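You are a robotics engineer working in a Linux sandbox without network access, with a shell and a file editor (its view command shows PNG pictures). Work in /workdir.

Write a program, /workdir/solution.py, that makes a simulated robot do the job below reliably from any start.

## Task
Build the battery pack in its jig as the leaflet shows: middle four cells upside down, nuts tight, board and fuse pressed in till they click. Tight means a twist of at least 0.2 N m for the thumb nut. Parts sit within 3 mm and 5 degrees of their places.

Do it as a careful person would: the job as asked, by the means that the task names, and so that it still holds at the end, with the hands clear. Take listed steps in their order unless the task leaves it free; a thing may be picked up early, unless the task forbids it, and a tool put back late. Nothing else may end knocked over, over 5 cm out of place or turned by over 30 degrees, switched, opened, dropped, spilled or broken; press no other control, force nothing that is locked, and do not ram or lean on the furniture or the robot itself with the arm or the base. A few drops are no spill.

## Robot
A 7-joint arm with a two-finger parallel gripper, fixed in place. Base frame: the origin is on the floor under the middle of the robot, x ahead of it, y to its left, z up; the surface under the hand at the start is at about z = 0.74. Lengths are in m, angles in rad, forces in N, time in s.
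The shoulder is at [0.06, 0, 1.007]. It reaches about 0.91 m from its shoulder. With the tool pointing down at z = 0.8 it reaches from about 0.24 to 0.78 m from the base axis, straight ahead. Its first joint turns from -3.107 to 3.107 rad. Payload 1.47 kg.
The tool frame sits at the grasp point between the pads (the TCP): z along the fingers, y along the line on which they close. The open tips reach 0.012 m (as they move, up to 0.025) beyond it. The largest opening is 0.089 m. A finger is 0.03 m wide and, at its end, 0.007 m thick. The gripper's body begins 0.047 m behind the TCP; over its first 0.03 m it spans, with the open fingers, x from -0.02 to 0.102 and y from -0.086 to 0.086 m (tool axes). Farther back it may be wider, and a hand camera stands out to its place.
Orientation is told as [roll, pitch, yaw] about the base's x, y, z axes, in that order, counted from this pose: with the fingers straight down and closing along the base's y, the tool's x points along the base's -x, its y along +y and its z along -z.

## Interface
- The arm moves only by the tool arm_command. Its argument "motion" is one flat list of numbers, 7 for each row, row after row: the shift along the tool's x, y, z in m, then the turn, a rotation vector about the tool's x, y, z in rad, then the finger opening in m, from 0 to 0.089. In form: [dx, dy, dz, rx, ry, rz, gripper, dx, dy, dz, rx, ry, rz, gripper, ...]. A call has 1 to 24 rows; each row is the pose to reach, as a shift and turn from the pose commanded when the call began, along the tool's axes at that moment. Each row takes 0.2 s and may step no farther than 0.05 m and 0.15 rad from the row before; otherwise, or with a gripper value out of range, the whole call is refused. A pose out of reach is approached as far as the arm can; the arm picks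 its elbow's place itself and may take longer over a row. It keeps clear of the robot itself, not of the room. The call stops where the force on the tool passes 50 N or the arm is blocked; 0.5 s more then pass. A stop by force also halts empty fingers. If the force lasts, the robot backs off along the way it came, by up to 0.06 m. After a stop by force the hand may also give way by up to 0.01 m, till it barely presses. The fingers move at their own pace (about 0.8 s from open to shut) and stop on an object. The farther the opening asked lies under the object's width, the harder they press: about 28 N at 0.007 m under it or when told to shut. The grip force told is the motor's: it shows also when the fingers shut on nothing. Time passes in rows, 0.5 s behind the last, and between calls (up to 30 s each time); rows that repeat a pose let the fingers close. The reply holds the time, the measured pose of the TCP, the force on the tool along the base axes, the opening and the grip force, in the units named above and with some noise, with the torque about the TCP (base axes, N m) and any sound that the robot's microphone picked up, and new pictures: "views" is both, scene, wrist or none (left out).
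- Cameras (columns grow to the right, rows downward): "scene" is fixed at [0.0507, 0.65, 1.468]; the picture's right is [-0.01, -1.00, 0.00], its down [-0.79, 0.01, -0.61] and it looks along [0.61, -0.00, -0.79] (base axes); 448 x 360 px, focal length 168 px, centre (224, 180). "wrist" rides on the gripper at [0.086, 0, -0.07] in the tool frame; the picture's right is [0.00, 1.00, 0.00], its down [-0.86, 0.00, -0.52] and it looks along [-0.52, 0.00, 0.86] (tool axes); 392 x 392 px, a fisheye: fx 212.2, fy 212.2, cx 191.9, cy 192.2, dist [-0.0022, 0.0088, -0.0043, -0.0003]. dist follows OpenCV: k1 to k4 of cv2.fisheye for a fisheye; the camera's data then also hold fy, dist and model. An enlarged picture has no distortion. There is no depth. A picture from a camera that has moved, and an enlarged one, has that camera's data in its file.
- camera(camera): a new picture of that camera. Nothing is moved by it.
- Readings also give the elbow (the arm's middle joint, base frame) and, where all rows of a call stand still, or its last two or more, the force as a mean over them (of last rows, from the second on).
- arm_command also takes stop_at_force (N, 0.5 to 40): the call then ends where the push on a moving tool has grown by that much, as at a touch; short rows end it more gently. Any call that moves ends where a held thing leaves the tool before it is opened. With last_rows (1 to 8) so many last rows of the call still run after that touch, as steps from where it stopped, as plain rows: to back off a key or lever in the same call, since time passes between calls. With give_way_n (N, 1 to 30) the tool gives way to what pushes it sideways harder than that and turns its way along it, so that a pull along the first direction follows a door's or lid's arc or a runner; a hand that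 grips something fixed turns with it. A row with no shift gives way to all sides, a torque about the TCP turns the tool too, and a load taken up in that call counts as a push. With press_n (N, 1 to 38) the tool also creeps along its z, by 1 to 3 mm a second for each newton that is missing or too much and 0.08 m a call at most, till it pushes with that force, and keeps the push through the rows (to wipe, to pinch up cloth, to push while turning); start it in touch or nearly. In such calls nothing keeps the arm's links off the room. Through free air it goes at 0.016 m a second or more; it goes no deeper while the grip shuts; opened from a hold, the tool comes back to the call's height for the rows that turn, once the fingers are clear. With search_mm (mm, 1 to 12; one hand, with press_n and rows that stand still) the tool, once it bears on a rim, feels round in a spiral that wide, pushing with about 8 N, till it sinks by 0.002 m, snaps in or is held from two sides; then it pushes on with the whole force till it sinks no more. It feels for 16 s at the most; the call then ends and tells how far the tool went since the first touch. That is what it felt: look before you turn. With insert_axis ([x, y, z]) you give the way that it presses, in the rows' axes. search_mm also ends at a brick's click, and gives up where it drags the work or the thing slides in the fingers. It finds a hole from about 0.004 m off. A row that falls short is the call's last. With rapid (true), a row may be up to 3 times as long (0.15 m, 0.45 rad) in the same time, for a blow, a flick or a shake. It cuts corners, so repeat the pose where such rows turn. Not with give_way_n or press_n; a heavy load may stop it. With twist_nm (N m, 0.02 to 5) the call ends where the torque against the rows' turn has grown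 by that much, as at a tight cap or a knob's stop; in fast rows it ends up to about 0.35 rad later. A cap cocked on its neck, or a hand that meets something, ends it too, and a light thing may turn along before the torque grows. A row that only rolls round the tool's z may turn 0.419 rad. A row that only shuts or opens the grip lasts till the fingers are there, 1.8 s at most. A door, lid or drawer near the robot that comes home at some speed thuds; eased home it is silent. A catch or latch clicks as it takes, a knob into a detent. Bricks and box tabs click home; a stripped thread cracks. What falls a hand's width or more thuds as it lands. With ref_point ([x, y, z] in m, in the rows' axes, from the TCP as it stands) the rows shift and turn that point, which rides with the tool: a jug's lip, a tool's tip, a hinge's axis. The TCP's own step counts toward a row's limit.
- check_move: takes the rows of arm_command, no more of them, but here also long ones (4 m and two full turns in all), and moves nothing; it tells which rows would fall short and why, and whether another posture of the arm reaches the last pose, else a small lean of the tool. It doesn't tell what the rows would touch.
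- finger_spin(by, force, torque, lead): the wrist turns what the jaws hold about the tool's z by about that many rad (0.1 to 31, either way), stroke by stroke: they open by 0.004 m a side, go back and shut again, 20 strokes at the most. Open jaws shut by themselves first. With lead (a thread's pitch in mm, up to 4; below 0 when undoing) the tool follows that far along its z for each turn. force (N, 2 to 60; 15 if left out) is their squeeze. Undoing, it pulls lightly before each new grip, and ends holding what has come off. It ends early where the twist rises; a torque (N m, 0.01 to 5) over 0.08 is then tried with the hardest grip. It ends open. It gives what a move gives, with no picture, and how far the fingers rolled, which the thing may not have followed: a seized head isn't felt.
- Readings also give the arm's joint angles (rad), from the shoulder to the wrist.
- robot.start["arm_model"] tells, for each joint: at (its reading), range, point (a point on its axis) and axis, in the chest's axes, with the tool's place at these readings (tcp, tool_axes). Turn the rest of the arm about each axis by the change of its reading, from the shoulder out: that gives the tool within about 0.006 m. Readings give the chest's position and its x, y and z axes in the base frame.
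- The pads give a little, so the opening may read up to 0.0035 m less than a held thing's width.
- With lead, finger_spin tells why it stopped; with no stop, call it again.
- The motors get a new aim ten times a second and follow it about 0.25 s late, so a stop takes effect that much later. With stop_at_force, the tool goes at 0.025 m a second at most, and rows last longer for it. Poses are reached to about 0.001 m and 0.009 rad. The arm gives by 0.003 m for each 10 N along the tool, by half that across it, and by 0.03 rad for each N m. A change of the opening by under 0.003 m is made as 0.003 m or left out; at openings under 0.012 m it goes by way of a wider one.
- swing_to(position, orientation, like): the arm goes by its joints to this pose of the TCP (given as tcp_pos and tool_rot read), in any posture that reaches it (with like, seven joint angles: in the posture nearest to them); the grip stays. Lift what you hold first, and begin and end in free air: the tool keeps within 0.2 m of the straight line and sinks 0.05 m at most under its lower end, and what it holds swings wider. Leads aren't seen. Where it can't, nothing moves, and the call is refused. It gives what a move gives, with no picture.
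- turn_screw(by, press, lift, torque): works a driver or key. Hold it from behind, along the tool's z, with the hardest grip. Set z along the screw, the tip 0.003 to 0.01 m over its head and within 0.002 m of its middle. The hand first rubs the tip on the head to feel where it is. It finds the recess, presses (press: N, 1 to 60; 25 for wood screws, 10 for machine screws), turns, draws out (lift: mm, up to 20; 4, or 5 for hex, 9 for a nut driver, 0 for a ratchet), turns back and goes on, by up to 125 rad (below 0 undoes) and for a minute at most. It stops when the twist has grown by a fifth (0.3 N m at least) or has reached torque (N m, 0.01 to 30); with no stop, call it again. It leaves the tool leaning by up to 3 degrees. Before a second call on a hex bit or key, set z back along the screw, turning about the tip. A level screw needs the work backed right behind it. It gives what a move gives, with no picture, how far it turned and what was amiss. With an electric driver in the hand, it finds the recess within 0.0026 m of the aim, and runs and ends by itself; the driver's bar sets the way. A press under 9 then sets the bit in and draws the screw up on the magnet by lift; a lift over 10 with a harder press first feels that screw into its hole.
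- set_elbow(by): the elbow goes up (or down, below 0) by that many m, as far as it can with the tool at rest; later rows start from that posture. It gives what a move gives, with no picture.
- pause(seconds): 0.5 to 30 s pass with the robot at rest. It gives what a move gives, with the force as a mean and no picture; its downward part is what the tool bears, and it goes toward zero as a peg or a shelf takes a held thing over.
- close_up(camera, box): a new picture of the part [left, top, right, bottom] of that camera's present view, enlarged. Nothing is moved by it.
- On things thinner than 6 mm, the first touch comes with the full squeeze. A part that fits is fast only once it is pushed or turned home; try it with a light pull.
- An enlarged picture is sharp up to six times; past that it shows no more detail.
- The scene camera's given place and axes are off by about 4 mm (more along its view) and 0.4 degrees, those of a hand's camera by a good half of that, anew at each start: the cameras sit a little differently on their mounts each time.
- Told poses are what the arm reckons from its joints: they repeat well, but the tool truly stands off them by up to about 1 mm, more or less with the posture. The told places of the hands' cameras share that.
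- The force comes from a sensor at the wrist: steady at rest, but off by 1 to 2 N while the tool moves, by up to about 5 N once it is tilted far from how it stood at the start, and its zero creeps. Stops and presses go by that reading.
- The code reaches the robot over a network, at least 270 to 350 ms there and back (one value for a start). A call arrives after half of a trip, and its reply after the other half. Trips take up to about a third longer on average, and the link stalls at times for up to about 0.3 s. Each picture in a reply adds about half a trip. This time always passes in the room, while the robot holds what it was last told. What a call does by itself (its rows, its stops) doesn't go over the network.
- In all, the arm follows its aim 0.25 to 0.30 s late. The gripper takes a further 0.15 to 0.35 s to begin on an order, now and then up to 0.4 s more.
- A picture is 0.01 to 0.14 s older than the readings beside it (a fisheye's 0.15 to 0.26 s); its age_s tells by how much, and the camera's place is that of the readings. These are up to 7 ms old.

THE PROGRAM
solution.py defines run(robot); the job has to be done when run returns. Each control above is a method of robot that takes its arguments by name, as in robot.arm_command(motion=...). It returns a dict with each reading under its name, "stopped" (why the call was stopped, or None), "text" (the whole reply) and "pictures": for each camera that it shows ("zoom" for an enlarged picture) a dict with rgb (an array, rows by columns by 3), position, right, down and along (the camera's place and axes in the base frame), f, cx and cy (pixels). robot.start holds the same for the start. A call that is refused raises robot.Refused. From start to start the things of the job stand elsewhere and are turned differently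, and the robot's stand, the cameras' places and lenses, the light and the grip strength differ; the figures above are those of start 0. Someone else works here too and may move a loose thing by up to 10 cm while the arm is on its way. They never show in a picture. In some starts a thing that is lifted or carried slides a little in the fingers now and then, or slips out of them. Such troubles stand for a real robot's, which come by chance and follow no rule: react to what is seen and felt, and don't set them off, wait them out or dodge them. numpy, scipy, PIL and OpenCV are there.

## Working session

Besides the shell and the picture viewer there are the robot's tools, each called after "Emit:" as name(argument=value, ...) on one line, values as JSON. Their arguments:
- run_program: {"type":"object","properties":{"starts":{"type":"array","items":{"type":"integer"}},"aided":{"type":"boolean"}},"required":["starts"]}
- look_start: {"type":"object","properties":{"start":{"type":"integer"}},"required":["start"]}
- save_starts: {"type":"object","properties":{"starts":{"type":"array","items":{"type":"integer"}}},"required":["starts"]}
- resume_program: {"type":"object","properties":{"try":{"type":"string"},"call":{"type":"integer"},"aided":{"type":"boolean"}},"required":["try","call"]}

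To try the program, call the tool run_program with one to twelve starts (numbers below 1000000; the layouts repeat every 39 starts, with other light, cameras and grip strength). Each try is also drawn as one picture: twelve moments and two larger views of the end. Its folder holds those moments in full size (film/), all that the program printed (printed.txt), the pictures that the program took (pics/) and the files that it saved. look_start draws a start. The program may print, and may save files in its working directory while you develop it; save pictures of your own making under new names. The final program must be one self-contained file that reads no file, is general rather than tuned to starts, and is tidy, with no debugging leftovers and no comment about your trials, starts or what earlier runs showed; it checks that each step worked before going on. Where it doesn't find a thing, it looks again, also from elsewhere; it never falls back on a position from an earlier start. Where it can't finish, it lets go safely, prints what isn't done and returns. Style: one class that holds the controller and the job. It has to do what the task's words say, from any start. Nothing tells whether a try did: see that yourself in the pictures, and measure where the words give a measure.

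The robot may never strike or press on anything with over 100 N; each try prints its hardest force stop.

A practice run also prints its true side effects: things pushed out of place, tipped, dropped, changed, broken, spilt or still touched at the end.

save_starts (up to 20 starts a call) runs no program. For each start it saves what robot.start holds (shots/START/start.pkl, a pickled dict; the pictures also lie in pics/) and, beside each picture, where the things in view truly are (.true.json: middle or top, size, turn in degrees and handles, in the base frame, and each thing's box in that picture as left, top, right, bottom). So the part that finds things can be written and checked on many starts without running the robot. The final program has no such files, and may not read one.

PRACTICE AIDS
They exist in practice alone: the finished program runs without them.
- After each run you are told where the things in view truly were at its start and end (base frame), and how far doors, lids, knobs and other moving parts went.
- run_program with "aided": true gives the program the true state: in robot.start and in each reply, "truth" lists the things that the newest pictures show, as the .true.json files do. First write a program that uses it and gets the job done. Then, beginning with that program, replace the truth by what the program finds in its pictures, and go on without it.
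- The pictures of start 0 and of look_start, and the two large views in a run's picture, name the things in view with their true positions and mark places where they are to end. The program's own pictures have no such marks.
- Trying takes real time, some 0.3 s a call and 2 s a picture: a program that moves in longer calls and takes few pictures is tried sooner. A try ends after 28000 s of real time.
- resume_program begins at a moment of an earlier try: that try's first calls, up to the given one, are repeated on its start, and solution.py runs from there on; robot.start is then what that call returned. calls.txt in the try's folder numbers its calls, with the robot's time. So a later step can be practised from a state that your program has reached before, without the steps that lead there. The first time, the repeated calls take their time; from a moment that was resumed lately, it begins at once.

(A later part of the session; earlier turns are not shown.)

View /workdir/runs/067_start230/film.png

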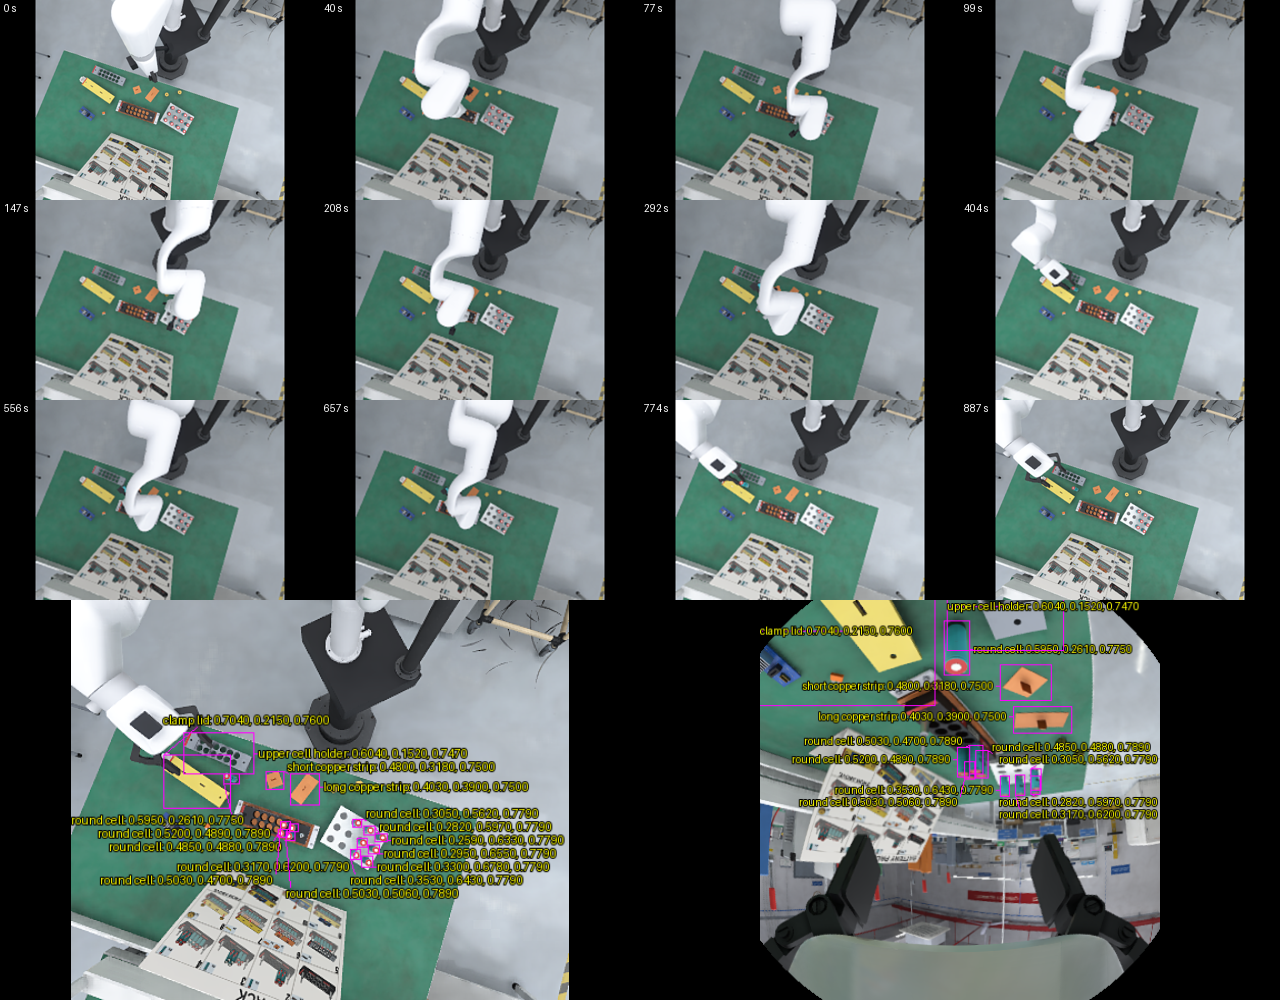

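View /workdir/runs/067_start225/film.png

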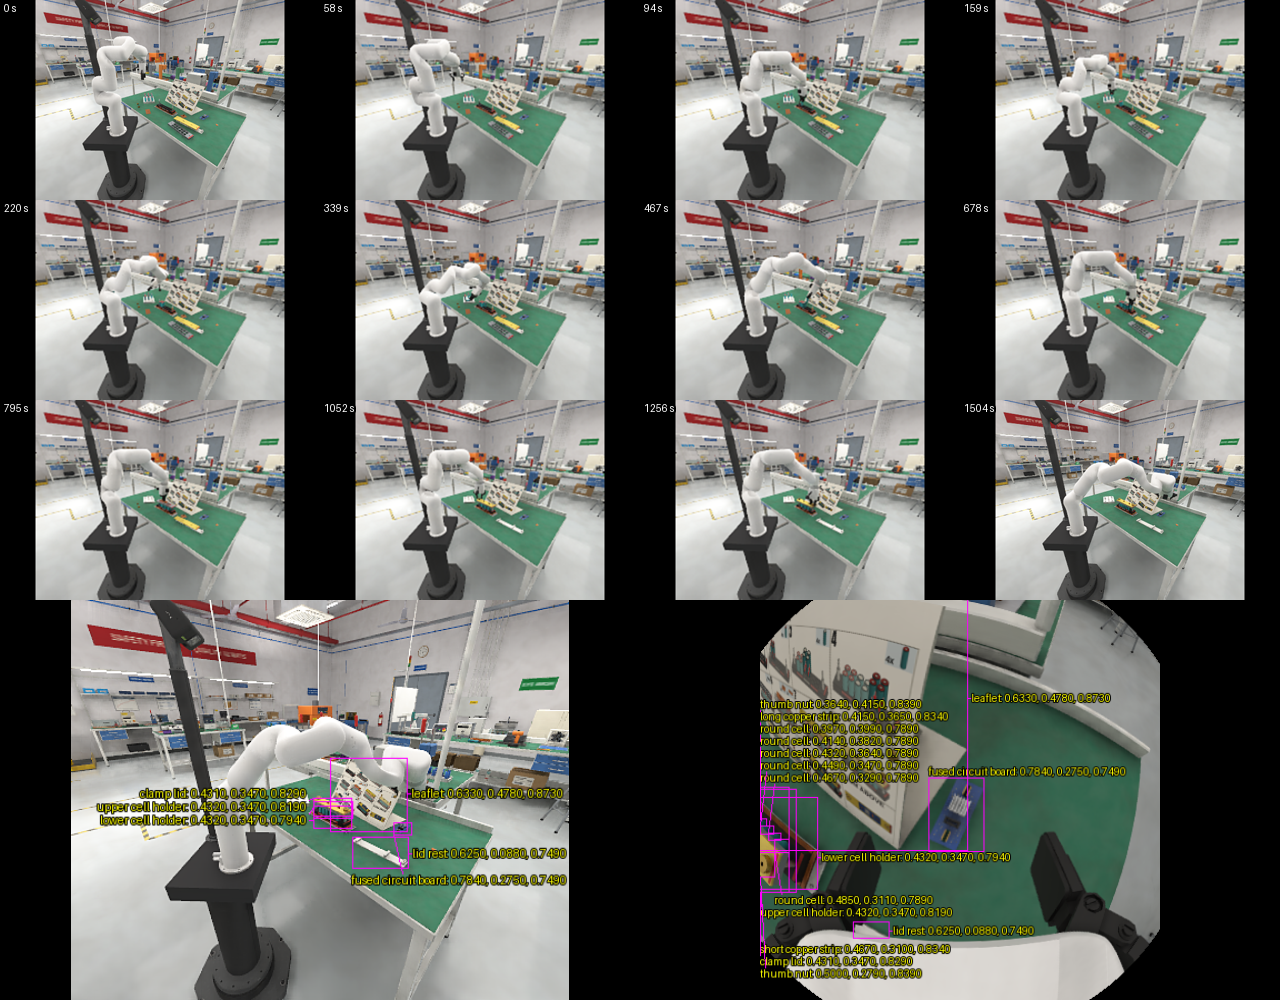

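```bash
cd /workdir && wc -l src/*.py && sed -n 1,420p src/6_job.py
```

```text
   242 src/1_geom.py
   308 src/2_parts.py
   381 src/3_vision.py
   331 src/4_arm.py
   363 src/5_see.py
   689 src/6_job.py
   132 src/9_dev.py
  2446 total

    # ------------------------------------------------------------ handling

    def find(self, *parts):
        """The loose things of these kinds, the surest first; looks round if none is beyond doubt."""
        for search in range(3):
            known = [thing for part in parts for thing in sorted(self.loose(part), key=lambda thing: -thing.score)]
            known.sort(key=lambda thing: thing.doubts)
            if known and known[0].doubts <= search + 1:
                return [thing for thing in known if thing.doubts == known[0].doubts]
            if search < 2:
                self.spread(OPEN)
                self.survey(wide=search > 0)
        self.lost = SimpleNamespace(part=parts[0], pose=self.jig.pose, doubts=0)
        raise RuntimeError(f"no {parts[0].name} is to be seen")

    def confirm(self, thing):
        """Makes sure from where the hand is that a thing lies where the map has it, and measures it."""
        self.look()
        if not any(other is thing for other in self.things):
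            self.lost = thing
            raise RuntimeError(f"the {thing.part.name} isn't where it was")
        if not self.measure(thing):
            thing.doubts += 1
            self.lost = thing
            raise RuntimeError(f"the {thing.part.name} doesn't look like one from near by")

    def inspect(self, thing):
        """Goes to look at a thing from above."""
        self.spread(max(self.opening, AJAR))
        self.travel(self.viewpoints(apply(thing.pose, thing.part.corners.mean(0)), 0.22)[0])
        self.confirm(thing)

    def hover(self, T, grasp, spare):
        """Goes to just over a grasp, with the fingers out of the camera's view if there is room for that."""
        tool = T @ grasp.tool
        self.spread(max(grasp.width + spare, AJAR if self.has_room(raised(tool, HOVER - 0.015), AJAR, 0) else 0))
        self.travel(raised(tool, HOVER))

    def take(self, thing, grasps):
        """Picks a thing up. Tells whether there was room for one of these grasps."""
        for looks in range(5):
            way = next(self.ways_to_take(thing, grasps), None)
            if way is None:
                return False
            tool = way[0] @ way[1].tool
            if looks and apart(self.aim, tool) < 0.015 and angle_between(self.aim, tool) < 0.3:
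                self.seize(thing, *way)
                self.rise()
                return True
            self.hover(*way)
            self.confirm(thing)
        raise RuntimeError(f"the {thing.part.name} doesn't stay put")

    def seize(self, thing, T, grasp, spare):
        """Comes down on a thing at the pose T from just over it, grips it and lifts it a little."""
        tool, self.opening = T @ grasp.tool, grasp.width + spare
        self.move(raised(tool, HOVER))
        stopped = self.feel(tool) > 0.002 and self.feel(tool, 3) > 0.002
        if not stopped:
            self.grip(grasp.width - 0.012)
        if stopped or self.is_empty(grasp) or self.gap > grasp.width + 0.003:
            self.shunned.append(tool)
            if not thing.in_pack:
                self.lost, thing.doubts = thing, max(thing.doubts, 1)
            self.grip(grasp.width + spare)
            self.move(raised(self.aim, HOVER))
            raise RuntimeError(f"the fingers didn't {'get down to' if stopped else 'close on'} the {thing.part.name}")
        centred = grasp.tool @ twist(-untwist(inv(self.tool) @ tool) * [1, 0, 1, 0, 1, 0])
        self.held, self.grasp = thing, SimpleNamespace(tool=centred, width=grasp.width)
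        thing.in_pack, thing.doubts = False, 0
        self.move(raised(self.aim, 0.025), 0.008)

    def retake(self, thing, way):
        """Picks up a thing that has just been measured."""
        self.hover(*way)
        self.seize(thing, *way)
        self.rise()

    def let_go(self, spare=0.01):
        """Opens the fingers a little and draws them up off the thing."""
        thing, self.held = self.held, None
        self.grip(self.grasp.width + spare)
        across = self.aim[:3, 1]
        self.move(pose(*0.02 * ([0, 0, 1] - across * across[2])) @ self.aim, 0.01)
        return thing

    def let_go_by_touch(self):
        """Lets go where the held thing, or else the hand, meets what lies below. It has to be sought anew."""
        lowest = apply(self.aim, np.vstack(hand_skin(round(self.gap, 3))))[:, 2].min()
        self.feel(raised(self.aim, TABLE + MM - lowest), 3)
        self.lost = self.let_go()
        self.forget(self.lost)

    def set_down(self, part, then=()):
        """Sets the held thing on a free spot of the mat as this part.

        There a grasp of then is to fit it, or else a rough one, with which it can be moved on.
        """
        for _ in range(4):
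            T = next(chain(self.places_for(part, then), self.places_for(part, part.rough)), None)
            if T is None:
                break
            self.travel(raised(T @ self.grasp.tool, HOVER))
            self.look()
            if not self.check_hold() and part is not TUMBLED:
                self.let_go_by_touch()
                raise RuntimeError(f"the {part.name} has turned in the fingers")
            tool = self.just_over(T)
            if self.has_room(tool, self.grasp.width, 0.01) and self.has_berth(self.held, T, 0.009):
                self.move(raised(tool, 0.028))
                if self.feel(raised(tool, -0.005), 3, 0.002) < 0.01:
                    thing = self.let_go()
                    thing.part, thing.pose = part, T
                    return thing
                self.move(raised(tool, HOVER))
            self.avoided.append(T[:2, 3])
        raise RuntimeError(f"there is no free spot for the {part.name}")

    def just_over(self, T):
        """The tool's pose that holds its load just over a pose on the mat, with the fingers clear of the mat."""
        tool = T @ self.grasp.tool
        return raised(tool, 0.002 + max(0, TABLE - apply(tool, hand_skin(self.grasp.width)[0])[:, 2].min()))

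    def has_berth(self, thing, T, margin):
        """Whether a thing at this pose on the mat keeps this far from the others."""
        points = apply(raised(T, margin + MM), thing.part.skin)
        return self.room(points, thing) > margin and all(away_from(fuse, points) > margin
                                                         for fuse in self.loose(TUMBLED) if fuse is not thing)

    def places_for(self, part, then):
        """Poses on the mat with room to leave the held thing and to take it with the first grasp of then.

        The best come first: those from which a round thing can't roll far, and those with room to spare.
        """
        spots, cost = self.free_spots(np.abs(apply(part.rest, part.corners)[:, :2]).max(0).min() + 0.004)
        yaws, ways, margins = turns(24), turns(36), (0.012, 0.002)
        chances = np.sin(ways[:, None] - yaws) ** (0 if upright(part.rest) else 6) + 0.08
        risk = self.roll_risk(spots, ways) @ (chances / chances.sum(0)) * (0.1 if part.symmetry else 1)
        turning = [angle_between(pose(yaw=yaw) @ part.rest @ self.grasp.tool, self.aim) for yaw in yaws]
        cost = (cost[:, None] + risk + 0.003 * np.array(turning))[..., None] + [0, 0.06]
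        for spot, yaw, margin in zip(*np.unravel_index(cost.argsort(None), cost.shape)):
            T, margin = pose(*spots[spot], TABLE, yaws[yaw]) @ part.rest, margins[margin]
            if self.is_mat(apply(T, part.skin)) and self.has_berth(self.held, T, 0.01 + margin):
                ways = [(T @ grasp.tool, grasp.width) for grasp in then[:1]] + [(self.just_over(T), self.grasp.width)]
                if all(self.has_room(tool, width, SPARE + margin) and self.reaches(tool) for tool, width in ways):
                    yield T

    def is_mat(self, points):
        return self.mat[self.on_map(points[:, :2])].mean() > 0.9

    def tips_on(self, thing):
        """Poses of the shut fingertips on top of a thing, unless it is round."""
        for share, (middle, half, _) in product((0, 0.8, -0.8) if thing.part.symmetry else (), thing.part.solids):
            place = apply(thing.pose, middle + share * half * np.eye(3)[half.argmax()])
            top = place + [0, 0, np.abs(thing.pose[2, :3]) @ half]
            for tilt, turn in product((0, 12, 25, 45), turns(4)):
                tool = fingertips_at(top, yaw_of(self.jig.pose) + turn, tilt)
                if self.has_room(raised(tool, 0.002), 0, 0):
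                    yield tool

    def ways_to_shove(self, thing):
        """Poses and openings of the fingers behind or on a thing, and shifts after which the hand can take it."""
        points, on_top = apply(thing.pose, thing.part.skin), list(self.tips_on(thing))
        foot = np.r_[points[:, :2].mean(0), max(points[:, 2].min(), TABLE)]
        out = foot[:2] - self.arm.points[0, :2]
        walls = [wall for wall in self.things if wall is not thing and away_from(wall, points) < 0.03] + [thing]
        headings = [yaw_of(wall.pose) + turn for wall in walls for turn in turns(4)]
        headings += [np.arctan2(out[1], out[0]) + turn for turn in sorted(wrap(turns(24)), key=abs)]
        for length, heading in product(() if thing.part is CELL else (0.03, 0.07, 0.13, 0.2), headings):
            back, side = pose(yaw=heading)[:3, :2].T
            shifts = [pose(*-back * way) for way in np.linspace(0, length, 7)]
            if not (all(self.has_berth(thing, shift @ thing.pose, -0.002) for shift in shifts[2:])
                    and self.is_mat(apply(shifts[-1], points))):
                continue
            behind = {tilt: ((points - foot) @ (back + [0, 0, 0.8 * np.tan(np.radians(tilt))])).max() + 0.005
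                      for tilt in (10, 30, 45, 55)}
            rakes = ((fingertips_at(foot + side * aside * MM + back * behind[tilt], heading, tilt), RAKE)
                     for aside, tilt in product((0, 4, -4, 8, -8, 12, -12), behind))
            way = next(((tool, opening) for tool, opening in chain(product(on_top, [0]), rakes)
                        if all(self.has_room(raised(shift @ tool, 0.002), opening, 0, thing) for shift in shifts)
                        and self.reaches(tool) and self.reaches(shifts[-1] @ tool)), None)
            if way and any(self.ways_to_take(thing, thing.part.grasps + thing.part.rough, shifts[-1])):
                yield *way, shifts[-1]

    def shove(self, thing):
        """Rakes or drags a thing over the mat with the fingertips, to where the hand can take it."""
        way = next(self.ways_to_shove(thing), None)
        if way is None:
            self.move_neighbour(thing)
            return
        tool, opening, shift = way
        self.spread(opening)
        self.travel(raised(tool, 0.025))
        if self.feel(raised(tool, -0.003), 3, 0.002) < 0.005:
            start = raised(self.aim, 0.002 if opening else -0.0025)
            self.follow([start, start])
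            self.follow(self.line(start, shift @ start, 0.004), stop_at_force=8 if opening else 12)
            thing.pose = pose(*(self.tool - start)[:2, 3] * (0.85 if opening else 1)) @ thing.pose
        else:
            self.shunned.append(tool)
        self.move(self.aim @ pose(z=-0.03), 0.01)
        self.inspect(thing)

    def move_neighbour(self, thing):
        """Puts a loose thing aside without which this one could be taken or shoved."""
        points = apply(thing.pose, thing.part.skin)
        for other in sorted(self.things, key=lambda other: away_from(other, points)):
            if (other is not thing and self.is_loose(other) and other.part not in (*FIXED, TUMBLED)
                    and away_from(other, points) < 0.05):
                self.forget(other)
                helps = any(chain(self.ways_to_take(thing, thing.part.rough), self.ways_to_shove(thing)))
                self.things.append(other)
                if helps and self.take(other, other.part.grasps + other.part.rough):
                    self.set_down(other.part, other.part.grasps)
                    return
        thing.doubts = max(thing.doubts, 1)
        raise RuntimeError(f"there is no room to take the {thing.part.name}")

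    def topple(self, fuse):
        """Tips a fuse that stands on the mat over its face. Tells whether the fingertips had room for that."""
        for way, turn in product((fuse.pose[:2, 0], -fuse.pose[:2, 0]), turns(4)):
            tool = fingertips_at(np.r_[fuse.pose[:2, 3], TABLE + 0.009], yaw_of(fuse.pose) + turn)
            start, end, beyond = (pose(*way * length) @ tool for length in (-0.026, 0.002, 0.025))
            if self.reaches(start) and all(self.has_room(raised(T, -0.006), 0, 0) for T in (start, tool, beyond)):
                self.spread(0)
                self.travel(raised(start, 0.03))
                self.feel(start, 3)
                self.follow(self.line(self.aim, end, 0.004), stop_at_force=4)
                return True
        return False

    def lay_flat(self, fuse):
        """Sees to a fuse that doesn't lie flat on the mat: topples it, or else carries it to a free spot."""
        axes = self.measure_tumbled(fuse)
        if axes is None:
            return
        if not (abs(axes[0, 2]) < 0.2 and fuse.pose[2, 3] < TABLE + 0.012 and self.topple(fuse)):
            heights = np.arange(-4, np.abs(axes[:, 2]) @ FUSE_BODY / MM - 3)
            grasps = (grasp for height, aside in product(heights, (0, 0.002, -0.002))
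                      for axis, width in zip(axes, (5, 19)) if abs(axis[2]) < 0.65
                      for grasp in top_grasps(width, height, (0, 4, -4), leans=TILTS + FAR[:1], deep=4,
                                              frame=pose(yaw=np.arctan2(-axis[0], axis[1])) @ pose(y=aside)))
            way = next(self.ways_to_take(fuse, grasps), None)
            if way is None:
                raise RuntimeError("there is no room to take the fuse")
            self.avoided.append(fuse.pose[:2, 3])
            self.retake(fuse, way)
            self.set_down(TUMBLED, TO_TOPPLE)
        self.forget(fuse)
        self.move(raised(self.aim, HOVER))
        self.spread(AJAR)
        self.look()

    def put_aside(self, thing, then=()):
        """Moves a thing, with any grasp, to a free spot where a grasp of then fits it."""
        for tries in range(4):
            if self.take(thing, thing.part.rough + thing.part.grasps):
                return self.set_down(thing.part, then)
            (self.shove if tries else self.inspect)(thing)
        raise RuntimeError(f"there is no room to take the {thing.part.name}")

    def retrieve(self, lost):
        """Looks for a thing that has slipped or looks odd. Where it has fallen onto others, it is set on the mat."""
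        part = {CELL.name: LYING_CELL, NUT.name: NUT, TUMBLED.name: FUSE}.get(lost.part.name, lost.part)
        for place in [lost.pose] + [big.pose for big in self.things if big.part in (JIG, TRAY, REST)]:
            thing = self.find_perched(part, place[:3, 3])
            if thing:
                grasps = sorted(thing.part.rough + thing.part.grasps,
                                key=lambda grasp: round(8 * (thing.pose @ grasp.tool)[2, 2]))
                way = next(self.ways_to_take(thing, grasps), None)
                if way:
                    self.retake(thing, way)
                    self.set_down(thing.part)
            if thing or lost.doubts or not self.is_missing(part):
                return

    def rider_on(self, carrier):
        """A loose thing that lies on this one, if there is any."""
        middle, half, _ = carrier.part.solids[0]
        for thing in sorted(self.things, key=lambda thing: thing.doubts):
            aside = np.abs(apply(inv(carrier.pose), thing.pose[:3, 3]) - middle) - half
            if (self.is_loose(thing) and thing.part not in (*FIXED, carrier.part) and thing.doubts < 2
                    and thing.pose[2, 3] > carrier.pose[2, 3] + 0.003 and aside[:2].max() < 0.005):
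                return thing
        return None

    def tip_out(self, holder, rider):
        """Carries the upper holder level to a free spot, tips a thing out of it there and sets it down elsewhere."""
        self.pick_up(holder, TO_TIP[int(apply(inv(holder.pose), rider.pose[:3, 3])[0] < 0)])
        self.things = [thing for thing in self.things if thing is holder or apart(thing.pose, rider.pose) > 0.02]
        spots, cost = self.free_spots(0.06)
        spots = spots[np.argsort(cost + 0.1 * norm(spots - self.aim[:2, 3], axis=1))]
        tilts = range(50, -71, -8)
        height = TABLE + 0.012 - min(self.body(tool_pose(0, 0, 0, 0, tilt))[:, 2].min() for tilt in tilts)
        for spot, turn in product(spots, sorted(wrap(turns(12)), key=abs)):
            heading = heading_of(self.aim) + turn
            tipping = [tool_pose(*spot, height, heading, tilt) for tilt in tilts]
            way = self.line(self.aim, raised(tipping[0], 0.02), 0.015) + tipping
            if self.is_smooth(tipping[::-1]) and self.is_smooth(way) and self.is_clear(way, 0.008):
                self.follow(way + tipping[::-1])
                with self.kept_free(pose(*spot, TABLE, heading)):
                    self.set_down(UPPER, UPPER.grasps)
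                return

    def unload(self, carrier):
        """Clears a part of what lies on it."""
        for _ in range(5):
            self.inspect(carrier)
            rider = self.rider_on(carrier)
            if rider is None:
                return
            try:
                (self.lay_flat if rider.part in (FUSE, TUMBLED) else self.put_aside)(rider)
            except RuntimeError:
                if carrier.part is UPPER and self.rider_on(carrier) is rider:
                    self.tip_out(carrier, rider)
                raise

    def pick_up(self, thing, grasps):
        """Takes a thing with one of these grasps; where none fits, it first moves it to a free spot."""
        if not self.take(thing, grasps):
            self.put_aside(thing, grasps)
            if not self.take(thing, grasps):
                raise RuntimeError(f"there is no room to take the {thing.part.name}")

    def fetch(self, thing, grasps):
        if thing.part in CARRIERS:
            self.unload(thing)
        self.pick_up(thing, grasps)

    # ------------------------------------------------------------ putting parts into the pack

    def placed(self, part, near=None):
        """The thing of this kind that is in the pack (near a pose), if there is one."""
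        return next((thing for thing in self.things if thing.part is part and thing.in_pack
                     and (near is None or apart(thing.pose, near) < 0.01)), None)

    def seat(self, x, y, z, base=None):
        """A pose over the jig (mm), in line with a part that is in the pack, if one is given."""
        T = self.placed(base).pose if base else self.jig.pose
        return pose(*T[:2, 3], self.jig.pose[2, 3], yaw_of(T)) @ pose(x * MM, y * MM, z * MM)

    def way_in(self, target, most=0.02):
        """The pose of the held part in the pack, and how far over it, under most, the fingers have to let go."""
        ways = []
        for T in self.equals(self.held.part, target):
            tool = T @ self.grasp.tool
            if self.reaches(tool):
                drop = next((drop for drop in np.arange(0, most, MM)
                             if self.has_room(raised(tool, drop), self.grasp.width, 0.006)), None)
                if drop is not None:
                    ways.append((drop + 0.001 * abs(posture(self.arm, tool)[6]), len(ways), T, drop))
        if not ways:
            raise RuntimeError(f"there is no way to put the {self.held.part.name} in")
        return min(ways)[2:]

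    def bears(self, way, force):
        """Presses with this force at most, and takes the load off. Tells whether the tool sank by less than way."""
        level = self.tool[2, 3] - way
        self.push(force, way + MM)
        borne = self.tool[2, 3] > level
        self.push(0)
        return borne

    def hold_over(self, target, height):
        """Brings the held part to this height over a pose, as it is seen to sit in the fingers."""
        for looks in range(3):
            hover = raised(target @ self.grasp.tool, height)
            if looks and norm(hover[:3, 3] - self.aim[:3, 3]) < 0.003 and angle_between(hover, self.aim) < 0.03:
                break
            self.travel(hover)
            if not self.check_hold():
                raise RuntimeError(f"the {self.held.part.name} doesn't sit in the fingers as it should")

    def insert(self, target, depth, within=0.00035):
        """Lowers the held part to a pose, where it could be stopped at depth over it by a rim.

        Where it is stopped, it is tried a little to each side. Gives the pose that the part is to have.
        """
        name, (target, drop) = self.held.part.name, self.way_in(target)
        self.hold_over(target, depth + 0.008)
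        goal, slack = raised(target @ self.grasp.tool, drop), min(0.003, max(depth / 2, 0.002))
        self.settle(raised(goal, depth + 0.006 - drop), within)
        goal = raised(self.aim, goal[2, 3] - self.aim[2, 3])
        for x, y in PROBES:
            tried = pose(*self.jig.pose[:3, :3] @ [x * MM, y * MM, 0]) @ goal
            if x or y:
                over = raised(tried, self.tool[2, 3] - goal[2, 3] + 0.005)
                self.follow([raised(self.aim, 0.005), over])
            short = self.feel(tried, 5, 0.003 if depth > 0.01 else 0.0015)
            print('   insert', name, 'drop', drop, 'probe', x, y, 'short', round(short, 4))  #DBG
            if short < slack or not self.bears(short - slack, 8):
                return target
        self.move(raised(goal, depth + 0.01), 0.008)
        raise RuntimeError(f"the {name} doesn't go in")

    def plug(self, seat):
        """Pushes the held fuse into its socket, lined up with it by sight. Gives its pose there.

        As the small grip may slip before the fuse clicks, it is pushed only till the springs hold it.
        """
        seat = self.way_in(seat, 0.004)[0]
        self.hold_over(seat, 0.0145)
        for aside in (0, 0.8, -0.8):
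            seen = self.find_socket(seat) @ pose(aside * MM)
            goal = seen @ self.grasp.tool
            self.settle(raised(goal, 0.0095), 0.0003)
            print('   plug', aside, 'settled', (apply(inv(seen), self.held.pose[:3, 3]) / MM).round(2))  #DBG
            height = 0.003 + self.feel(raised(self.aim, -0.0065), 3, 0.0015)
            for force in range(12, 31, 3):
                self.push(force, height - 0.002, goal)
                height = self.tool[2, 3] - goal[2, 3]
                print('   plug', force, (apply(inv(seen), self.held.pose[:3, 3]) / MM).round(2), ((self.force - self.idle) @ seen[:3, :3]).round(1), self.clicked)  #DBG
                if self.clicked or not 0.002 < height < 0.006:
                    break
            self.push(6)
            print('   plug eased', (apply(inv(seen), self.held.pose[:3, 3]) / MM).round(2), ((self.force - self.idle) @ seen[:3, :3]).round(1), self.clicked)  #DBG
            if self.clicked:
                return seat
```

```bash
cd /workdir && cat src/4_arm.py
```

```text
# ---------------------------------------------------------------- the job

CRUISE = TABLE + 0.135
HOVER = 0.06
AJAR = 0.05
ATTEMPTS = 7
SPARE = 0.013
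RAKE = 0.012
MAP_STEP, MAP_REACH = 0.004, 1.1
FIXED = (LEAFLET, JIG, TRAY, REST)
CARRIERS = (LID, UPPER, BOARD)
STRIPS = (LONG_STRIP, SHORT_STRIP)
SINGLE = CARRIERS + STRIPS
ON_SURFACE = [0.01, 0.01, 0.0002, 0.002, 0.002, 0.2]
ANYHOW = [0.005, 0.005, 0.005, 0.1, 0.1, 0.2]
LEANING = [0.003, 0.003, 0.0004, 0.04, 0.04, 0.01]
IN_PLACE = [0.001, 0.001, 0.0004, 0.005, 0.005, 0.01]
GIVE = np.array([0.00015, 0.00015, 0.0003])
PROBES = [(0, 0), (1.4, 0), (-1.4, 0), (0, 1.4), (0, -1.4), (2.8, 0), (-2.8, 0), (2, 2), (-2, -2), (2, -2), (-2, 2)]
TIGHT = 0.35
SEEN = 0.45


class PackBuilder:
    """Drives the arm, keeps a map of the things on the table and builds the pack.

    A step that doesn't work out raises RuntimeError and is then tried again.
    """

    def __init__(self, robot):
        self.robot, self.arm = robot, arm_of(robot.start)
        self.things, self.shunned, self.avoided = [], [], []
        self.jig = self.held = self.grasp = self.lost = None
        self.clicked, self.idle, self.bias = False, np.zeros(3), np.zeros(3)
        self.mat = np.zeros((round(2 * MAP_REACH / MAP_STEP),) * 2, bool)
        self.note(robot.start)
        self.aim, self.opening = self.tool, OPEN
        self.lens = robot.start["pictures"]["wrist"]
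        self.mount, self.mount_error = inv(self.tool) @ camera_pose(self.lens), np.eye(4)

    # ------------------------------------------------------------ moving

    def note(self, reply):
        self.tool = pose(*reply["tcp_pos"] + self.bias)
        self.tool[:3, :3] = Rotation.from_euler("xyz", reply["tool_rot"]).as_matrix() @ FINGERS_DOWN
        self.joints, self.gap = np.array(reply["joint angles"]), reply["finger_gap"]
        self.force = np.array(reply["contact_force"])
        self.clicked |= any(sound in str(reply.get("heard")) for sound in ("snap", "click"))
        if self.held:
            self.held.pose = self.tool @ inv(self.grasp.tool)
        return reply

    def rebias(self, bias):
        """Sets by how much the tool stands off its readings. That differs with the arm's posture."""
        shift, self.bias = pose(*bias - self.bias), bias
        self.tool, self.aim = shift @ self.tool, shift @ self.aim
        if self.held:
            self.held.pose = self.tool @ inv(self.grasp.tool)

    def call(self, control, **arguments):
        """Runs one of the robot's controls that move, and notes its readings."""
        try:
            return self.note(getattr(self.robot, control)(**arguments))
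        except self.robot.Refused as refusal:
            raise RuntimeError(f"{control} was refused: {refusal}") from None

    def follow(self, way, **options):
        """Goes through these poses, a row for each. Gives the reply; "stopped" tells of a stop."""
        for first in range(0, len(way), 24):
            rows = [[*untwist(inv(self.aim) @ T), self.opening] for T in way[first:first + 24]]
            reply = self.call("arm_command", motion=np.ravel(rows).tolist(), **options)
            self.aim = way[first + len(rows) - 1]
            if reply["stopped"] or norm(self.aim[:3, 3] - self.tool[:3, 3]) > 0.002:
                self.aim = self.tool
            if reply["stopped"]:
                break
        if self.held and (self.is_empty(self.grasp) or "left the tool" in (reply["stopped"] or "")):
            self.forget(self.held)
            self.lost, self.held = self.held, None
            raise RuntimeError(f"the {self.lost.part.name} slipped out of the fingers")
        return reply

    def is_empty(self, grasp):
        """Whether the fingers have closed farther than they can with this grasp."""
        return self.gap < max(grasp.width - 0.0045, grasp.width / 4)

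    def line(self, start, goal, pace):
        step = untwist(inv(start) @ goal)
        count = int(np.ceil(max(norm(step[:3]) / pace, norm(step[3:]) / 0.12, 0.5)))
        return [start @ twist(step * k / count) for k in range(1, count + 1)]

    def move(self, goal, pace=0.03):
        """Goes straight to a pose through free air."""
        for _ in range(2):
            stopped = self.follow(self.line(self.aim, goal, pace))["stopped"]
            if stopped or norm(goal[:3, 3] - self.tool[:3, 3]) < 0.002:
                break
        if stopped or norm(goal[:3, 3] - self.tool[:3, 3]) > 0.005:
            self.shunned.append(goal)
            raise RuntimeError(f"the arm didn't get where it should: {stopped}")

    def feel(self, goal, force=6, pace=0.003):
        """Goes straight down to a pose, or till it touches something. Gives how far it stayed short."""
        self.idle = self.force
        self.follow(self.line(self.aim, goal, pace), stop_at_force=force)
        return self.tool[2, 3] - goal[2, 3]

    def way_to(self, goal):
        """The level way that the load's origin, or else the tool, has left to go to this pose of the tool."""
        return apply(goal - self.tool, inv(self.grasp.tool)[:3, 3] if self.held else np.zeros(3))[:2]

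    def push(self, force, way=0.01, over=None):
        """Presses down with this force, or till the tool has sunk by way.

        The tool gives way to the sides; only a little, if it is to stay over a pose. A load that is
        far too great is taken off straight back along the arm's strain.
        """
        floor = self.tool[2, 3] - way
        for _ in range(16):
            excess = self.force - self.idle - [0, 0, force]
            if (abs(excess[2]) < 2.5 and (over is not None or norm(excess[:2]) < 4.5)) or self.tool[2, 3] < floor:
                break
            step = self.tool[:3, :3] @ (GIVE * (excess @ self.tool[:3, :3]))
            if over is not None:
                step[:2] = 0.4 * step[:2] + 0.7 * self.way_to(over)
            step[2] = np.clip(step[2], -0.003, 0.008)
            if excess[2] > 8:
                strain = (self.tool - self.aim)[:3, 3]
                step = max(step, strain * excess[2] / (force + excess[2]), key=lambda step: step[2])
            aim = pose(*step) @ self.aim
            if not self.follow(self.line(self.aim, aim, 0.015))["stopped"]:
                self.aim = aim

    def settle(self, goal, within=0.00035):
        """Comes down to a pose anew till it is met closely, as the arm leaves out very small steps."""
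        aim, self.idle = goal, self.force
        for attempt in range(8):
            error = self.way_to(goal)
            there = abs(goal[2, 3] - self.tool[2, 3]) < MM and angle_between(goal, self.tool) < 0.007
            if there and norm(error) < within * (1 + attempt / 8):
                return
            aim = pose(*error * (0, 0.8, 0.4)[min(attempt, 2)]) @ aim
            aside = pose(0.002, -0.002, 0.006) @ aim @ pose(yaw=0.02 * (-1) ** attempt)
            self.follow([aside, aside, raised(aim, 0.005), raised(aim, 0.003), raised(aim, 0.0015), aim])
            if self.force[2] > self.idle[2] + 5:
                self.aim = aim
                self.move(raised(aim, 0.01))
                raise RuntimeError("the hand met something where there should be room")

    def grip(self, opening):
        self.opening = float(np.clip(opening, 0, OPEN))
        self.follow([self.aim])

    def spread(self, opening):
        """Sets the opening of the empty fingers, higher up if they have no room for that where they are."""
        if abs(opening - self.opening) > 0.002:
            if not self.has_room(self.aim, self.gap, opening - self.gap):
                self.rise()
            self.grip(opening)

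    def aloft(self, tool):
        """A pose over this one at which the hand and its load clear all but the leaflet, as far as it is in reach."""
        lift = max(0.0, CRUISE - self.body(tool)[:, 2].min())
        inward = self.arm.points[0, :2] - tool[:2, 3]
        for share, way in product((1, 0.6, 0.3), (0, 0.01, -0.01, 0.02, -0.02, 0.04, -0.04, 0.07, -0.07)):
            over = pose(*inward / norm(inward) * way * share, lift * share) @ tool
            if posture(self.arm, over) is not None and (not way or self.leads_away(tool, over)):
                return over
        return tool

    def swing(self, goal, splits=3):
        """Goes to a pose by the joints, by way of further poses if need be. Tells whether it found a way."""
        joints = posture(self.arm, goal)
        if joints is None:
            return False
        way = [forward(self.arm, angles)[0] for angles in np.linspace(self.joints, joints, 17)]
        if self.is_clear(way[1:-1], 0.015):
            angles = Rotation.from_matrix(goal[:3, :3] @ FINGERS_DOWN).as_euler("xyz")
            try:
                reply = self.call("swing_to", position=goal[:3, 3].tolist(), orientation=angles.tolist(),
                                  like=joints.tolist())
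            except RuntimeError:
                pass
            else:
                self.rebias(np.zeros(3))
                self.aim = self.tool if reply["stopped"] else goal
                if reply["stopped"]:
                    self.follow([self.aim])
                    raise RuntimeError(f"a swing was stopped: {reply['stopped']}")
                return True
        middle, shoulder = way[8].copy(), self.arm.points[0, :2]
        out = (way[0][:2, 3] + goal[:2, 3]) / 2 - shoulder
        middle[:2, 3] = shoulder + out * np.clip(norm(out), 0.42, 0.52) / norm(out)
        middle[2, 3] = max(way[0][2, 3], goal[2, 3]) + 0.02
        return splits > 0 and self.swing(self.aloft(middle), splits - 1) and self.swing(goal, splits - 1)

    def travel(self, goal):
        """Goes to a pose: straight where it is near and the way is clear, else up, across and down."""
        near = apart(self.aim, goal) < 0.12 and angle_between(self.aim, goal) < 0.3
        if not (near and self.is_clear(self.line(self.aim, goal, 0.01), 0.006)):
            self.rise()
            if not (self.swing(self.aloft(goal)) or self.draw_back() and self.swing(self.aloft(goal))):
                self.shunned.append(goal)
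                raise RuntimeError("there is no clear way to a pose")
        if norm(untwist(inv(self.aim) @ goal)) > 1e-4:
            self.move(goal)

    def draw_back(self):
        """Draws the hand straight back towards the robot, out of a tight place. Tells whether there was a way."""
        inward = self.arm.points[0, :2] - self.aim[:2, 3]
        for length, turn in product((0.15, 0.07), (0, 0.5, -0.5, 1, -1)):
            goal = pose(*apply(pose(yaw=turn), [*inward / norm(inward) * length, 0.02])) @ self.aim
            if posture(self.arm, goal) is not None and self.leads_away(self.aim, goal):
                self.move(goal)
                return True
        return False

    def rise(self):
        over = self.aloft(self.aim)
        if over[2, 3] > self.aim[2, 3] + 0.005:
            self.move(over)

    # ------------------------------------------------------------ room for the hand

    def body(self, tool):
        """Points on the hand and on what it holds, with the tool at this pose."""
        points = list(hand_skin(round(self.gap, 3)))
        if self.held:
            points.append(apply(inv(self.grasp.tool), self.held.part.skin))
        return apply(tool, np.vstack(points))

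    def room(self, points, own=None):
        """The least distance, up to 3 cm, of these points from the table and the things on the map."""
        least = min(0.03, points[:, 2].min() - TABLE)
        for thing in self.things:
            if thing is not own and thing is not self.held and thing.part is not TUMBLED:
                ends = apply(thing.pose, thing.part.corners)
                near = points[((points > ends.min(0) - least) & (points < ends.max(0) + least)).all(1)]
                if len(near):
                    near = apply(inv(thing.pose), near)
                    least = min(least, *[distance_to(solid, near).min() for solid in thing.part.solids])
        return least

    def is_clear(self, way, margin):
        return all(self.room(self.body(tool)) > margin for tool in way)

    def leads_away(self, start, goal):
        """Whether the straight way from a pose is clear, or at least no tighter than its start."""
        return self.is_clear(self.line(start, goal, 0.01), min(0.01, self.room(self.body(start)) - MM))

    def has_room(self, tool, width, spare, own=None):
        """Whether the hand, gripping this width and opened by spare, keeps clear of everything."""
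        for gap in (width + spare, width):
            fingers, rest = (apply(tool, points) for points in hand_skin(round(gap, 3)))
            if self.room(fingers + [0, 0, 0.0015], own) < 0.002 or self.room(rest, own) < 0.007:
                return False
        return True

    def reaches(self, tool):
        """Whether the arm gets to this pose and to the one from which it comes down to it."""
        if any(apart(tool, bad) < 0.02 and angle_between(tool, bad) < 0.1 for bad in self.shunned):
            return False
        low = posture(self.arm, tool)
        high = None if low is None else posture(self.arm, raised(tool, HOVER))
        return high is not None and np.abs(high - low).max() < 0.8

    def is_smooth(self, way):
        """Whether the arm goes through these poses without a jump in its posture."""
        postures = list(takewhile(lambda joints: joints is not None, (posture(self.arm, tool) for tool in way)))
        return len(postures) == len(way) and np.abs(np.diff(postures, axis=0)).max() < 0.35

    @contextmanager
    def kept_free(self, T):
        """Keeps as much room free at this pose as the finished pack takes."""
        pack = self.add(PACK, T)
        try:
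            yield
        finally:
            self.forget(pack)

    def equals(self, part, T):
        """The poses that a part's symmetry makes the same as T."""
        return [T @ pose(yaw=yaw) for yaw in turns((part.symmetry or 24) if upright(T) else 1)]

    def ways_to_take(self, thing, grasps, shift=np.eye(4)):
        """The poses of a (shifted) thing, grasps and openings with which the hand can take it, best first."""
        for grasp in grasps:
            poses = [T for T in self.equals(thing.part, shift @ thing.pose) if self.reaches(T @ grasp.tool)]
            poses.sort(key=lambda T: angle_between(T @ grasp.tool, self.aim))
            for spare, T in product((SPARE + 0.005, SPARE, SPARE - 0.006), poses):
                if self.has_room(T @ grasp.tool, grasp.width, spare, thing):
                    yield T, grasp, min(spare, SPARE)

    def on_map(self, places):
        return tuple(np.moveaxis(np.clip((places + MAP_REACH) / MAP_STEP, 0, len(self.mat) - 1).astype(int), -1, 0))

    def footprints(self):
        """The things that aren't in the hand, each with its outline on the map."""
        for thing in self.things:
            if thing is not self.held:
                corners = (apply(thing.pose, thing.part.corners)[:, 1::-1] + MAP_REACH) / MAP_STEP
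                yield thing, cv2.convexHull(corners.astype(np.int32))

    def free_spots(self, size):
        """Places on the mat with this much room around them, and for each how cramped and remote it is."""
        free = self.mat.astype(np.uint8)
        for _, hull in self.footprints():
            cv2.fillConvexPoly(free, hull, 0)
        for spot in self.avoided:
            cv2.circle(free, [int(v) for v in (spot[::-1] + MAP_REACH) / MAP_STEP], 3, 0, -1)
        room = cv2.distanceTransform(free, cv2.DIST_L2, 5)[::4, ::4] * MAP_STEP
        spots, room = np.argwhere(room > size) * 4 * MAP_STEP - MAP_REACH, room[room > size]
        radius = norm(spots - self.arm.points[0, :2], axis=1)
        cost = 0.05 * norm(spots - self.jig.pose[:2, 3], axis=1) - np.minimum(room, 0.08)
        easy = (radius > 0.31) & (radius < 0.7)
        return spots[easy], (cost + 0.5 * np.maximum(radius - 0.6, 0))[easy]

    def roll_risk(self, spots, ways):
        """For each spot and way, how likely a thing that rolls from there is to leave the table or the arm's reach."""
        mat = cv2.morphologyEx(self.mat.astype(np.uint8), cv2.MORPH_CLOSE, np.ones((5, 5)))
        onward = np.where(mat, 0.98, 1.0)
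        for thing, hull in sorted(self.footprints(), key=lambda entry: entry[0].part in FIXED + CARRIERS):
            share = 0 if thing.part in FIXED + CARRIERS else 0.93
            cv2.polylines(cv2.fillConvexPoly(onward, hull, share), [hull], True, share, 5)
        steps = np.c_[np.cos(ways), np.sin(ways)][:, None] * np.arange(0, 0.6, 0.006)[:, None]
        points = spots[:, None, None] + steps
        onward = onward[self.on_map(points)]
        off = (onward == 1) | (norm(points - self.arm.points[0, :2], axis=-1) > 0.8)
        return (np.cumprod(onward, -1) * off).max(-1)
```

```bash
cd /workdir && sed -n 420,690p src/6_job.py
```

```text
                return seat
            if height < 0.006 and self.check_hold() and self.held.pose[2, 3] < seen[2, 3] + 0.004:
                return raised(seat, 0.003)
            self.follow([raised(self.aim, 0.005)])
            self.move(raised(goal, 0.0145))
            if height < 0.006:
                raise RuntimeError("the fuse has slid in the fingers")
        raise RuntimeError("the fuse doesn't go in")

    def leave(self, target):
        """Lets go of a part in the pack. Tells whether it then sits at its place."""
        thing = self.let_go(0.006)
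        thing.pose, thing.in_pack, self.opening = target, True, max(self.opening, AJAR)
        self.move(raised(self.aim, 0.04))
        return self.sits(thing, target)

    def put_in(self, target, depth, within=0.00035):
        """Puts the held part at its place; where it comes to lie askew, it takes it and tries again."""
        thing = self.held
        for _ in range(3):
            seat = self.insert(target, depth, within)
            if self.leave(seat) or self.sits_as_seen_from_above(thing, seat):
                return
            if thing.score < SEEN:
                self.forget(thing)
                self.lost = thing
                break
            way = next(self.ways_to_take(thing, [self.grasp] + thing.part.grasps), None)
            if way is None:
                break
            self.retake(thing, way)
        raise RuntimeError(f"the {thing.part.name} doesn't sit at its place")

    def press_home(self):
        """Pushes harder and harder till a click is heard; then takes the load off."""
        start = self.tool
        for force in (12, 23, 34, 45):
            self.push(force, over=start)
            print('   push', force, self.tool[:3, 3], self.force, self.clicked)  #DBG
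            if self.clicked:
                break
        self.push(0)

    def press_on(self, part, seat):
        """Presses a part home with the fingertips. Tells whether they met it where it should be."""
        top = max((middle + [0, 0, half[2]] for middle, half, _ in part.solids), key=lambda point: point[2])
        tools = [fingertips_at(apply(seat, top), yaw_of(seat) + turn) for turn in turns(4)]
        tool = next((tool for tool in tools if self.reaches(tool)), tools[0])
        self.spread(0)
        self.travel(raised(tool, 0.02))
        met = 0.002 < self.feel(raised(tool, -0.004), 3, 0.002) < 0.012
        print('   fingertips', round((self.tool - tool)[2, 3], 4))  #DBG
        if met:
            self.press_home()
        self.move(raised(self.aim, 0.03))
        self.grip(AJAR)
        self.move(raised(self.aim, 0.03))
        return met

    def click_home(self, thing, seat):
        """Makes sure that a part in the pack has clicked and sits; if not, it is pressed home."""
        seat = min(self.equals(thing.part, seat), key=lambda T: angle_between(T, thing.pose))
        left = thing.pose
        if self.clicked and self.is_seated(thing, seat):
            return
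        if thing.score < SEEN:
            self.sits_as_seen_from_above(thing, left)
        if thing.score < SEEN or not self.press_on(thing.part, seat):
            self.forget(thing)
            self.lost = thing
            raise RuntimeError(f"the {thing.part.name} hasn't stayed in its place")
        if not (self.clicked and self.is_seated(thing, seat)):
            raise RuntimeError(f"the {thing.part.name} hasn't clicked home")

    # ------------------------------------------------------------ the steps

    def get_ready(self):
        self.find_jig()
        self.calibrate()
        self.survey()
        if self.is_missing(LYING_CELL):
            self.survey(wide=True)
        self.build([("making room", self.clear_round_jig)])

    def clear_round_jig(self):
        """Moves a strip away from the jig where the pack, once it has grown, would be in the hand's way."""
        for thing in self.loose(LONG_STRIP) + self.loose(SHORT_STRIP):
            with self.kept_free(self.jig.pose):
                cramped = not any(self.ways_to_take(thing, thing.part.grasps))
            if cramped and not thing.doubts and self.take(thing, thing.part.grasps + thing.part.rough):
                with self.kept_free(self.jig.pose):
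                    self.set_down(thing.part, thing.part.grasps)

    def next_cell(self, grasps):
        """A cell to go on with: one that lies, else one that doesn't stand in the tray's holes, else any."""
        cells = sorted(self.find(CELL, LYING_CELL), key=lambda cell: (
            cell.part is CELL, abs(cell.pose[2, 3] - TABLE - 0.004) < 0.002, apart(cell.pose, self.jig.pose)))
        handy = (cell for cell in cells if cell.part is cells[0].part
                 and any(self.ways_to_take(cell, grasps if cell.part is CELL else cell.part.rough)))
        return next(handy, cells[0])

    def set_cell(self, x, y):
        """Sets a cell in. One that goes upside down is first laid down and then taken by its other end."""
        turned = abs(x) < 25
        cell = self.next_cell(TO_LAY if turned else CELL.grasps)
        if cell.part is CELL and turned:
            self.fetch(cell, TO_LAY + PLUS_END)
            self.set_down(LYING_CELL, MINUS_END)
        if cell.part is LYING_CELL:
            self.fetch(cell, MINUS_END if turned else PLUS_END)
        else:
            self.fetch(cell, CELL.grasps)
        self.put_in(self.seat(x, y, 6) @ (UPSIDE_DOWN if turned else np.eye(4)), 0.07, 0.001)

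    def set_part(self, part, x, z, depth, base=None):
        self.fetch(self.find(part)[0], part.grasps)
        self.put_in(self.seat(x, 0, z, base), depth)

    def upright_nut(self):
        """A nut that stands on its hub; one that doesn't is turned over, by a quarter at a time."""
        nut = self.find(NUT)[0]
        for _ in range(5):
            self.inspect(nut)
            if nut.part is NUT:
                return nut
            turned = NUT if nut.part is NUT_ON_EDGE else NUT_ON_EDGE
            self.fetch(nut, nut.part.grasps)
            self.set_down(turned, turned.grasps)
        raise RuntimeError("a nut doesn't come to stand on its hub")

    def set_nut(self, x):
        """Starts a nut on its stud, if there is none yet, and runs it down till it is tight."""
        seat = self.seat(x, 0, 83)
        nut = self.placed(NUT, seat)
        if nut:
            way = next(self.ways_to_take(nut, NUT.grasps), None)
            if way is None:
                raise RuntimeError("there is no room for the fingers round a nut")
            self.spread(way[1].width + way[2])
            self.travel(raised(way[0] @ way[1].tool, 0.02))
            self.feel(way[0] @ way[1].tool)
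        else:
            self.fetch(self.upright_nut(), NUT.grasps)
            self.insert(raised(seat, 0.0065), 0.0035)
            if self.tool[2, 2] > -np.cos(0.04):
                raise RuntimeError("the nut has tilted in the fingers")
            self.follow([self.aim @ pose(yaw=0.3 * k) for k in range(1, 8)], press_n=5, twist_nm=0.15)
            nut, self.held = self.held, None
            nut.in_pack = True
        tight = self.tighten(nut, seat)
        self.opening = AJAR
        self.move(raised(self.aim, HOVER), 0.015)
        if not (tight and self.sits(nut, seat)):
            raise RuntimeError("a nut isn't tight on the lid")

    def tighten(self, nut, seat):
        """Turns the nut between the fingers till it is tight. Tells whether it came tight."""
        axis, home = self.tool[:2, 3], (seat @ NUT.grasps[0].tool)[2, 3]
        for _ in range(6):
            reply = self.call("finger_spin", by=31, lead=1.0, torque=TIGHT)
            self.aim, self.opening = self.tool, self.gap
            nut.pose = raised(seat, max(0, self.tool[2, 3] - home))
            if self.gap < 0.028:
                self.forget(nut)
                break
            slipped_at = re.search(r"about ([\d.]+) N m", reply["stopped"] or "")
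            if "rose to the torque" in (reply["stopped"] or "") or (slipped_at and float(slipped_at[1]) > 0.75 * TIGHT):
                return True
            if self.tool[2, 3] < home - 0.002:
                break
            self.settle(tool_pose(*axis, self.tool[2, 3], heading_of(self.tool)), 0.0006)
        return False

    def set_board(self):
        """Presses the board in. It clicks only in line with the lid; if it hasn't, it is put in anew."""
        lid, board = self.placed(LID), self.placed(BOARD)
        if not board:
            self.fetch(self.find(BOARD)[0], BOARD.grasps)
        elif not self.clicked:
            self.sits_as_seen_from_above(lid, lid.pose)
            self.take(board, BOARD.grasps)
        seat = self.seat(12.5, 0, 83.3, LID)
        if self.held:
            self.clicked = False
            seat = raised(self.insert(raised(seat, 0.004), 0.009), -0.004)
            self.press_home()
            self.leave(seat)
        self.click_home(self.placed(BOARD), seat)

    def flat_fuse(self):
        """The fuse, once it lies flat on the mat."""
        for _ in range(6):
            fuse = self.find(FUSE, TUMBLED)[0]
            if fuse.part is FUSE and not fuse.doubts and fuse.pose[2, 3] < TABLE + 0.006:
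                return fuse
            self.lay_flat(fuse)
        raise RuntimeError("the fuse doesn't come to lie flat")

    def set_fuse(self):
        seat = self.seat(16, 0, 91.6, BOARD)
        if not self.placed(FUSE):
            self.fetch(self.flat_fuse(), FUSE.grasps)
            self.clicked = False
            self.leave(self.plug(seat))
        self.click_home(self.placed(FUSE), seat)

    def steps(self):
        return [("finding the jig and the parts", self.get_ready),
                *[(f"cell {k + 1}", self.set_cell, x, y) for k, (x, y) in enumerate(POCKETS)],
                ("upper cell holder", self.set_part, UPPER, 0, 64, 0.030),
                ("long strip", self.set_part, LONG_STRIP, -25.4, 76, 0.003, UPPER),
                ("short strip", self.set_part, SHORT_STRIP, 50.4, 76, 0.003, UPPER),
                ("lid", self.set_part, LID, 0, 78, 0.019),
                ("first nut", self.set_nut, STUDS[0]),
                ("second nut", self.set_nut, STUDS[1]),
                ("tightening the first nut again", self.set_nut, STUDS[0]),
                ("circuit board", self.set_board),
                ("fuse", self.set_fuse)]

    def recover(self):
        """Frees the hand after a step went wrong, and looks at what is there."""
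        if not self.held and self.opening < self.gap - 0.002:
            self.grip(self.gap + 0.008)
        self.rise()
        if self.held:
            self.check_hold()
            self.set_down(self.held.part)
            self.rise()
        self.spread(OPEN)
        self.look()
        lost, self.lost = self.lost, None
        if lost or (self.jig and self.is_missing(LYING_CELL)):
            self.retrieve(lost or SimpleNamespace(part=CELL, pose=self.jig.pose, doubts=0))

    def give_up(self):
        """Lets go safely: on a free spot, or else on whatever lies below."""
        with suppress(RuntimeError):
            self.recover()
        with suppress(RuntimeError):
            if self.held:
                self.let_go_by_touch()

    def build(self, steps):
        """Does the steps in their order. Gives the names of those that aren't done."""
        for done, (name, step, *arguments) in enumerate(steps):
            for attempt in range(ATTEMPTS):
                if attempt % 4 == 0:
                    self.shunned.clear()
                try:
                    if attempt:
                        self.recover()
                    step(*arguments)
                    break
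                except (RuntimeError, ValueError) as trouble:
                    print(f"{name}: {trouble}")
            else:
                self.give_up()
                return [name for name, *_ in steps[done:]]
        return []

    def work(self):
        undone = self.build(self.steps())
        with suppress(RuntimeError):
            self.rise()
            self.move(raised(self.aim, HOVER))
        print("Not done: " + ", ".join(undone) if undone else "The pack is built.")


def run(robot):
    PackBuilder(robot).work()
```

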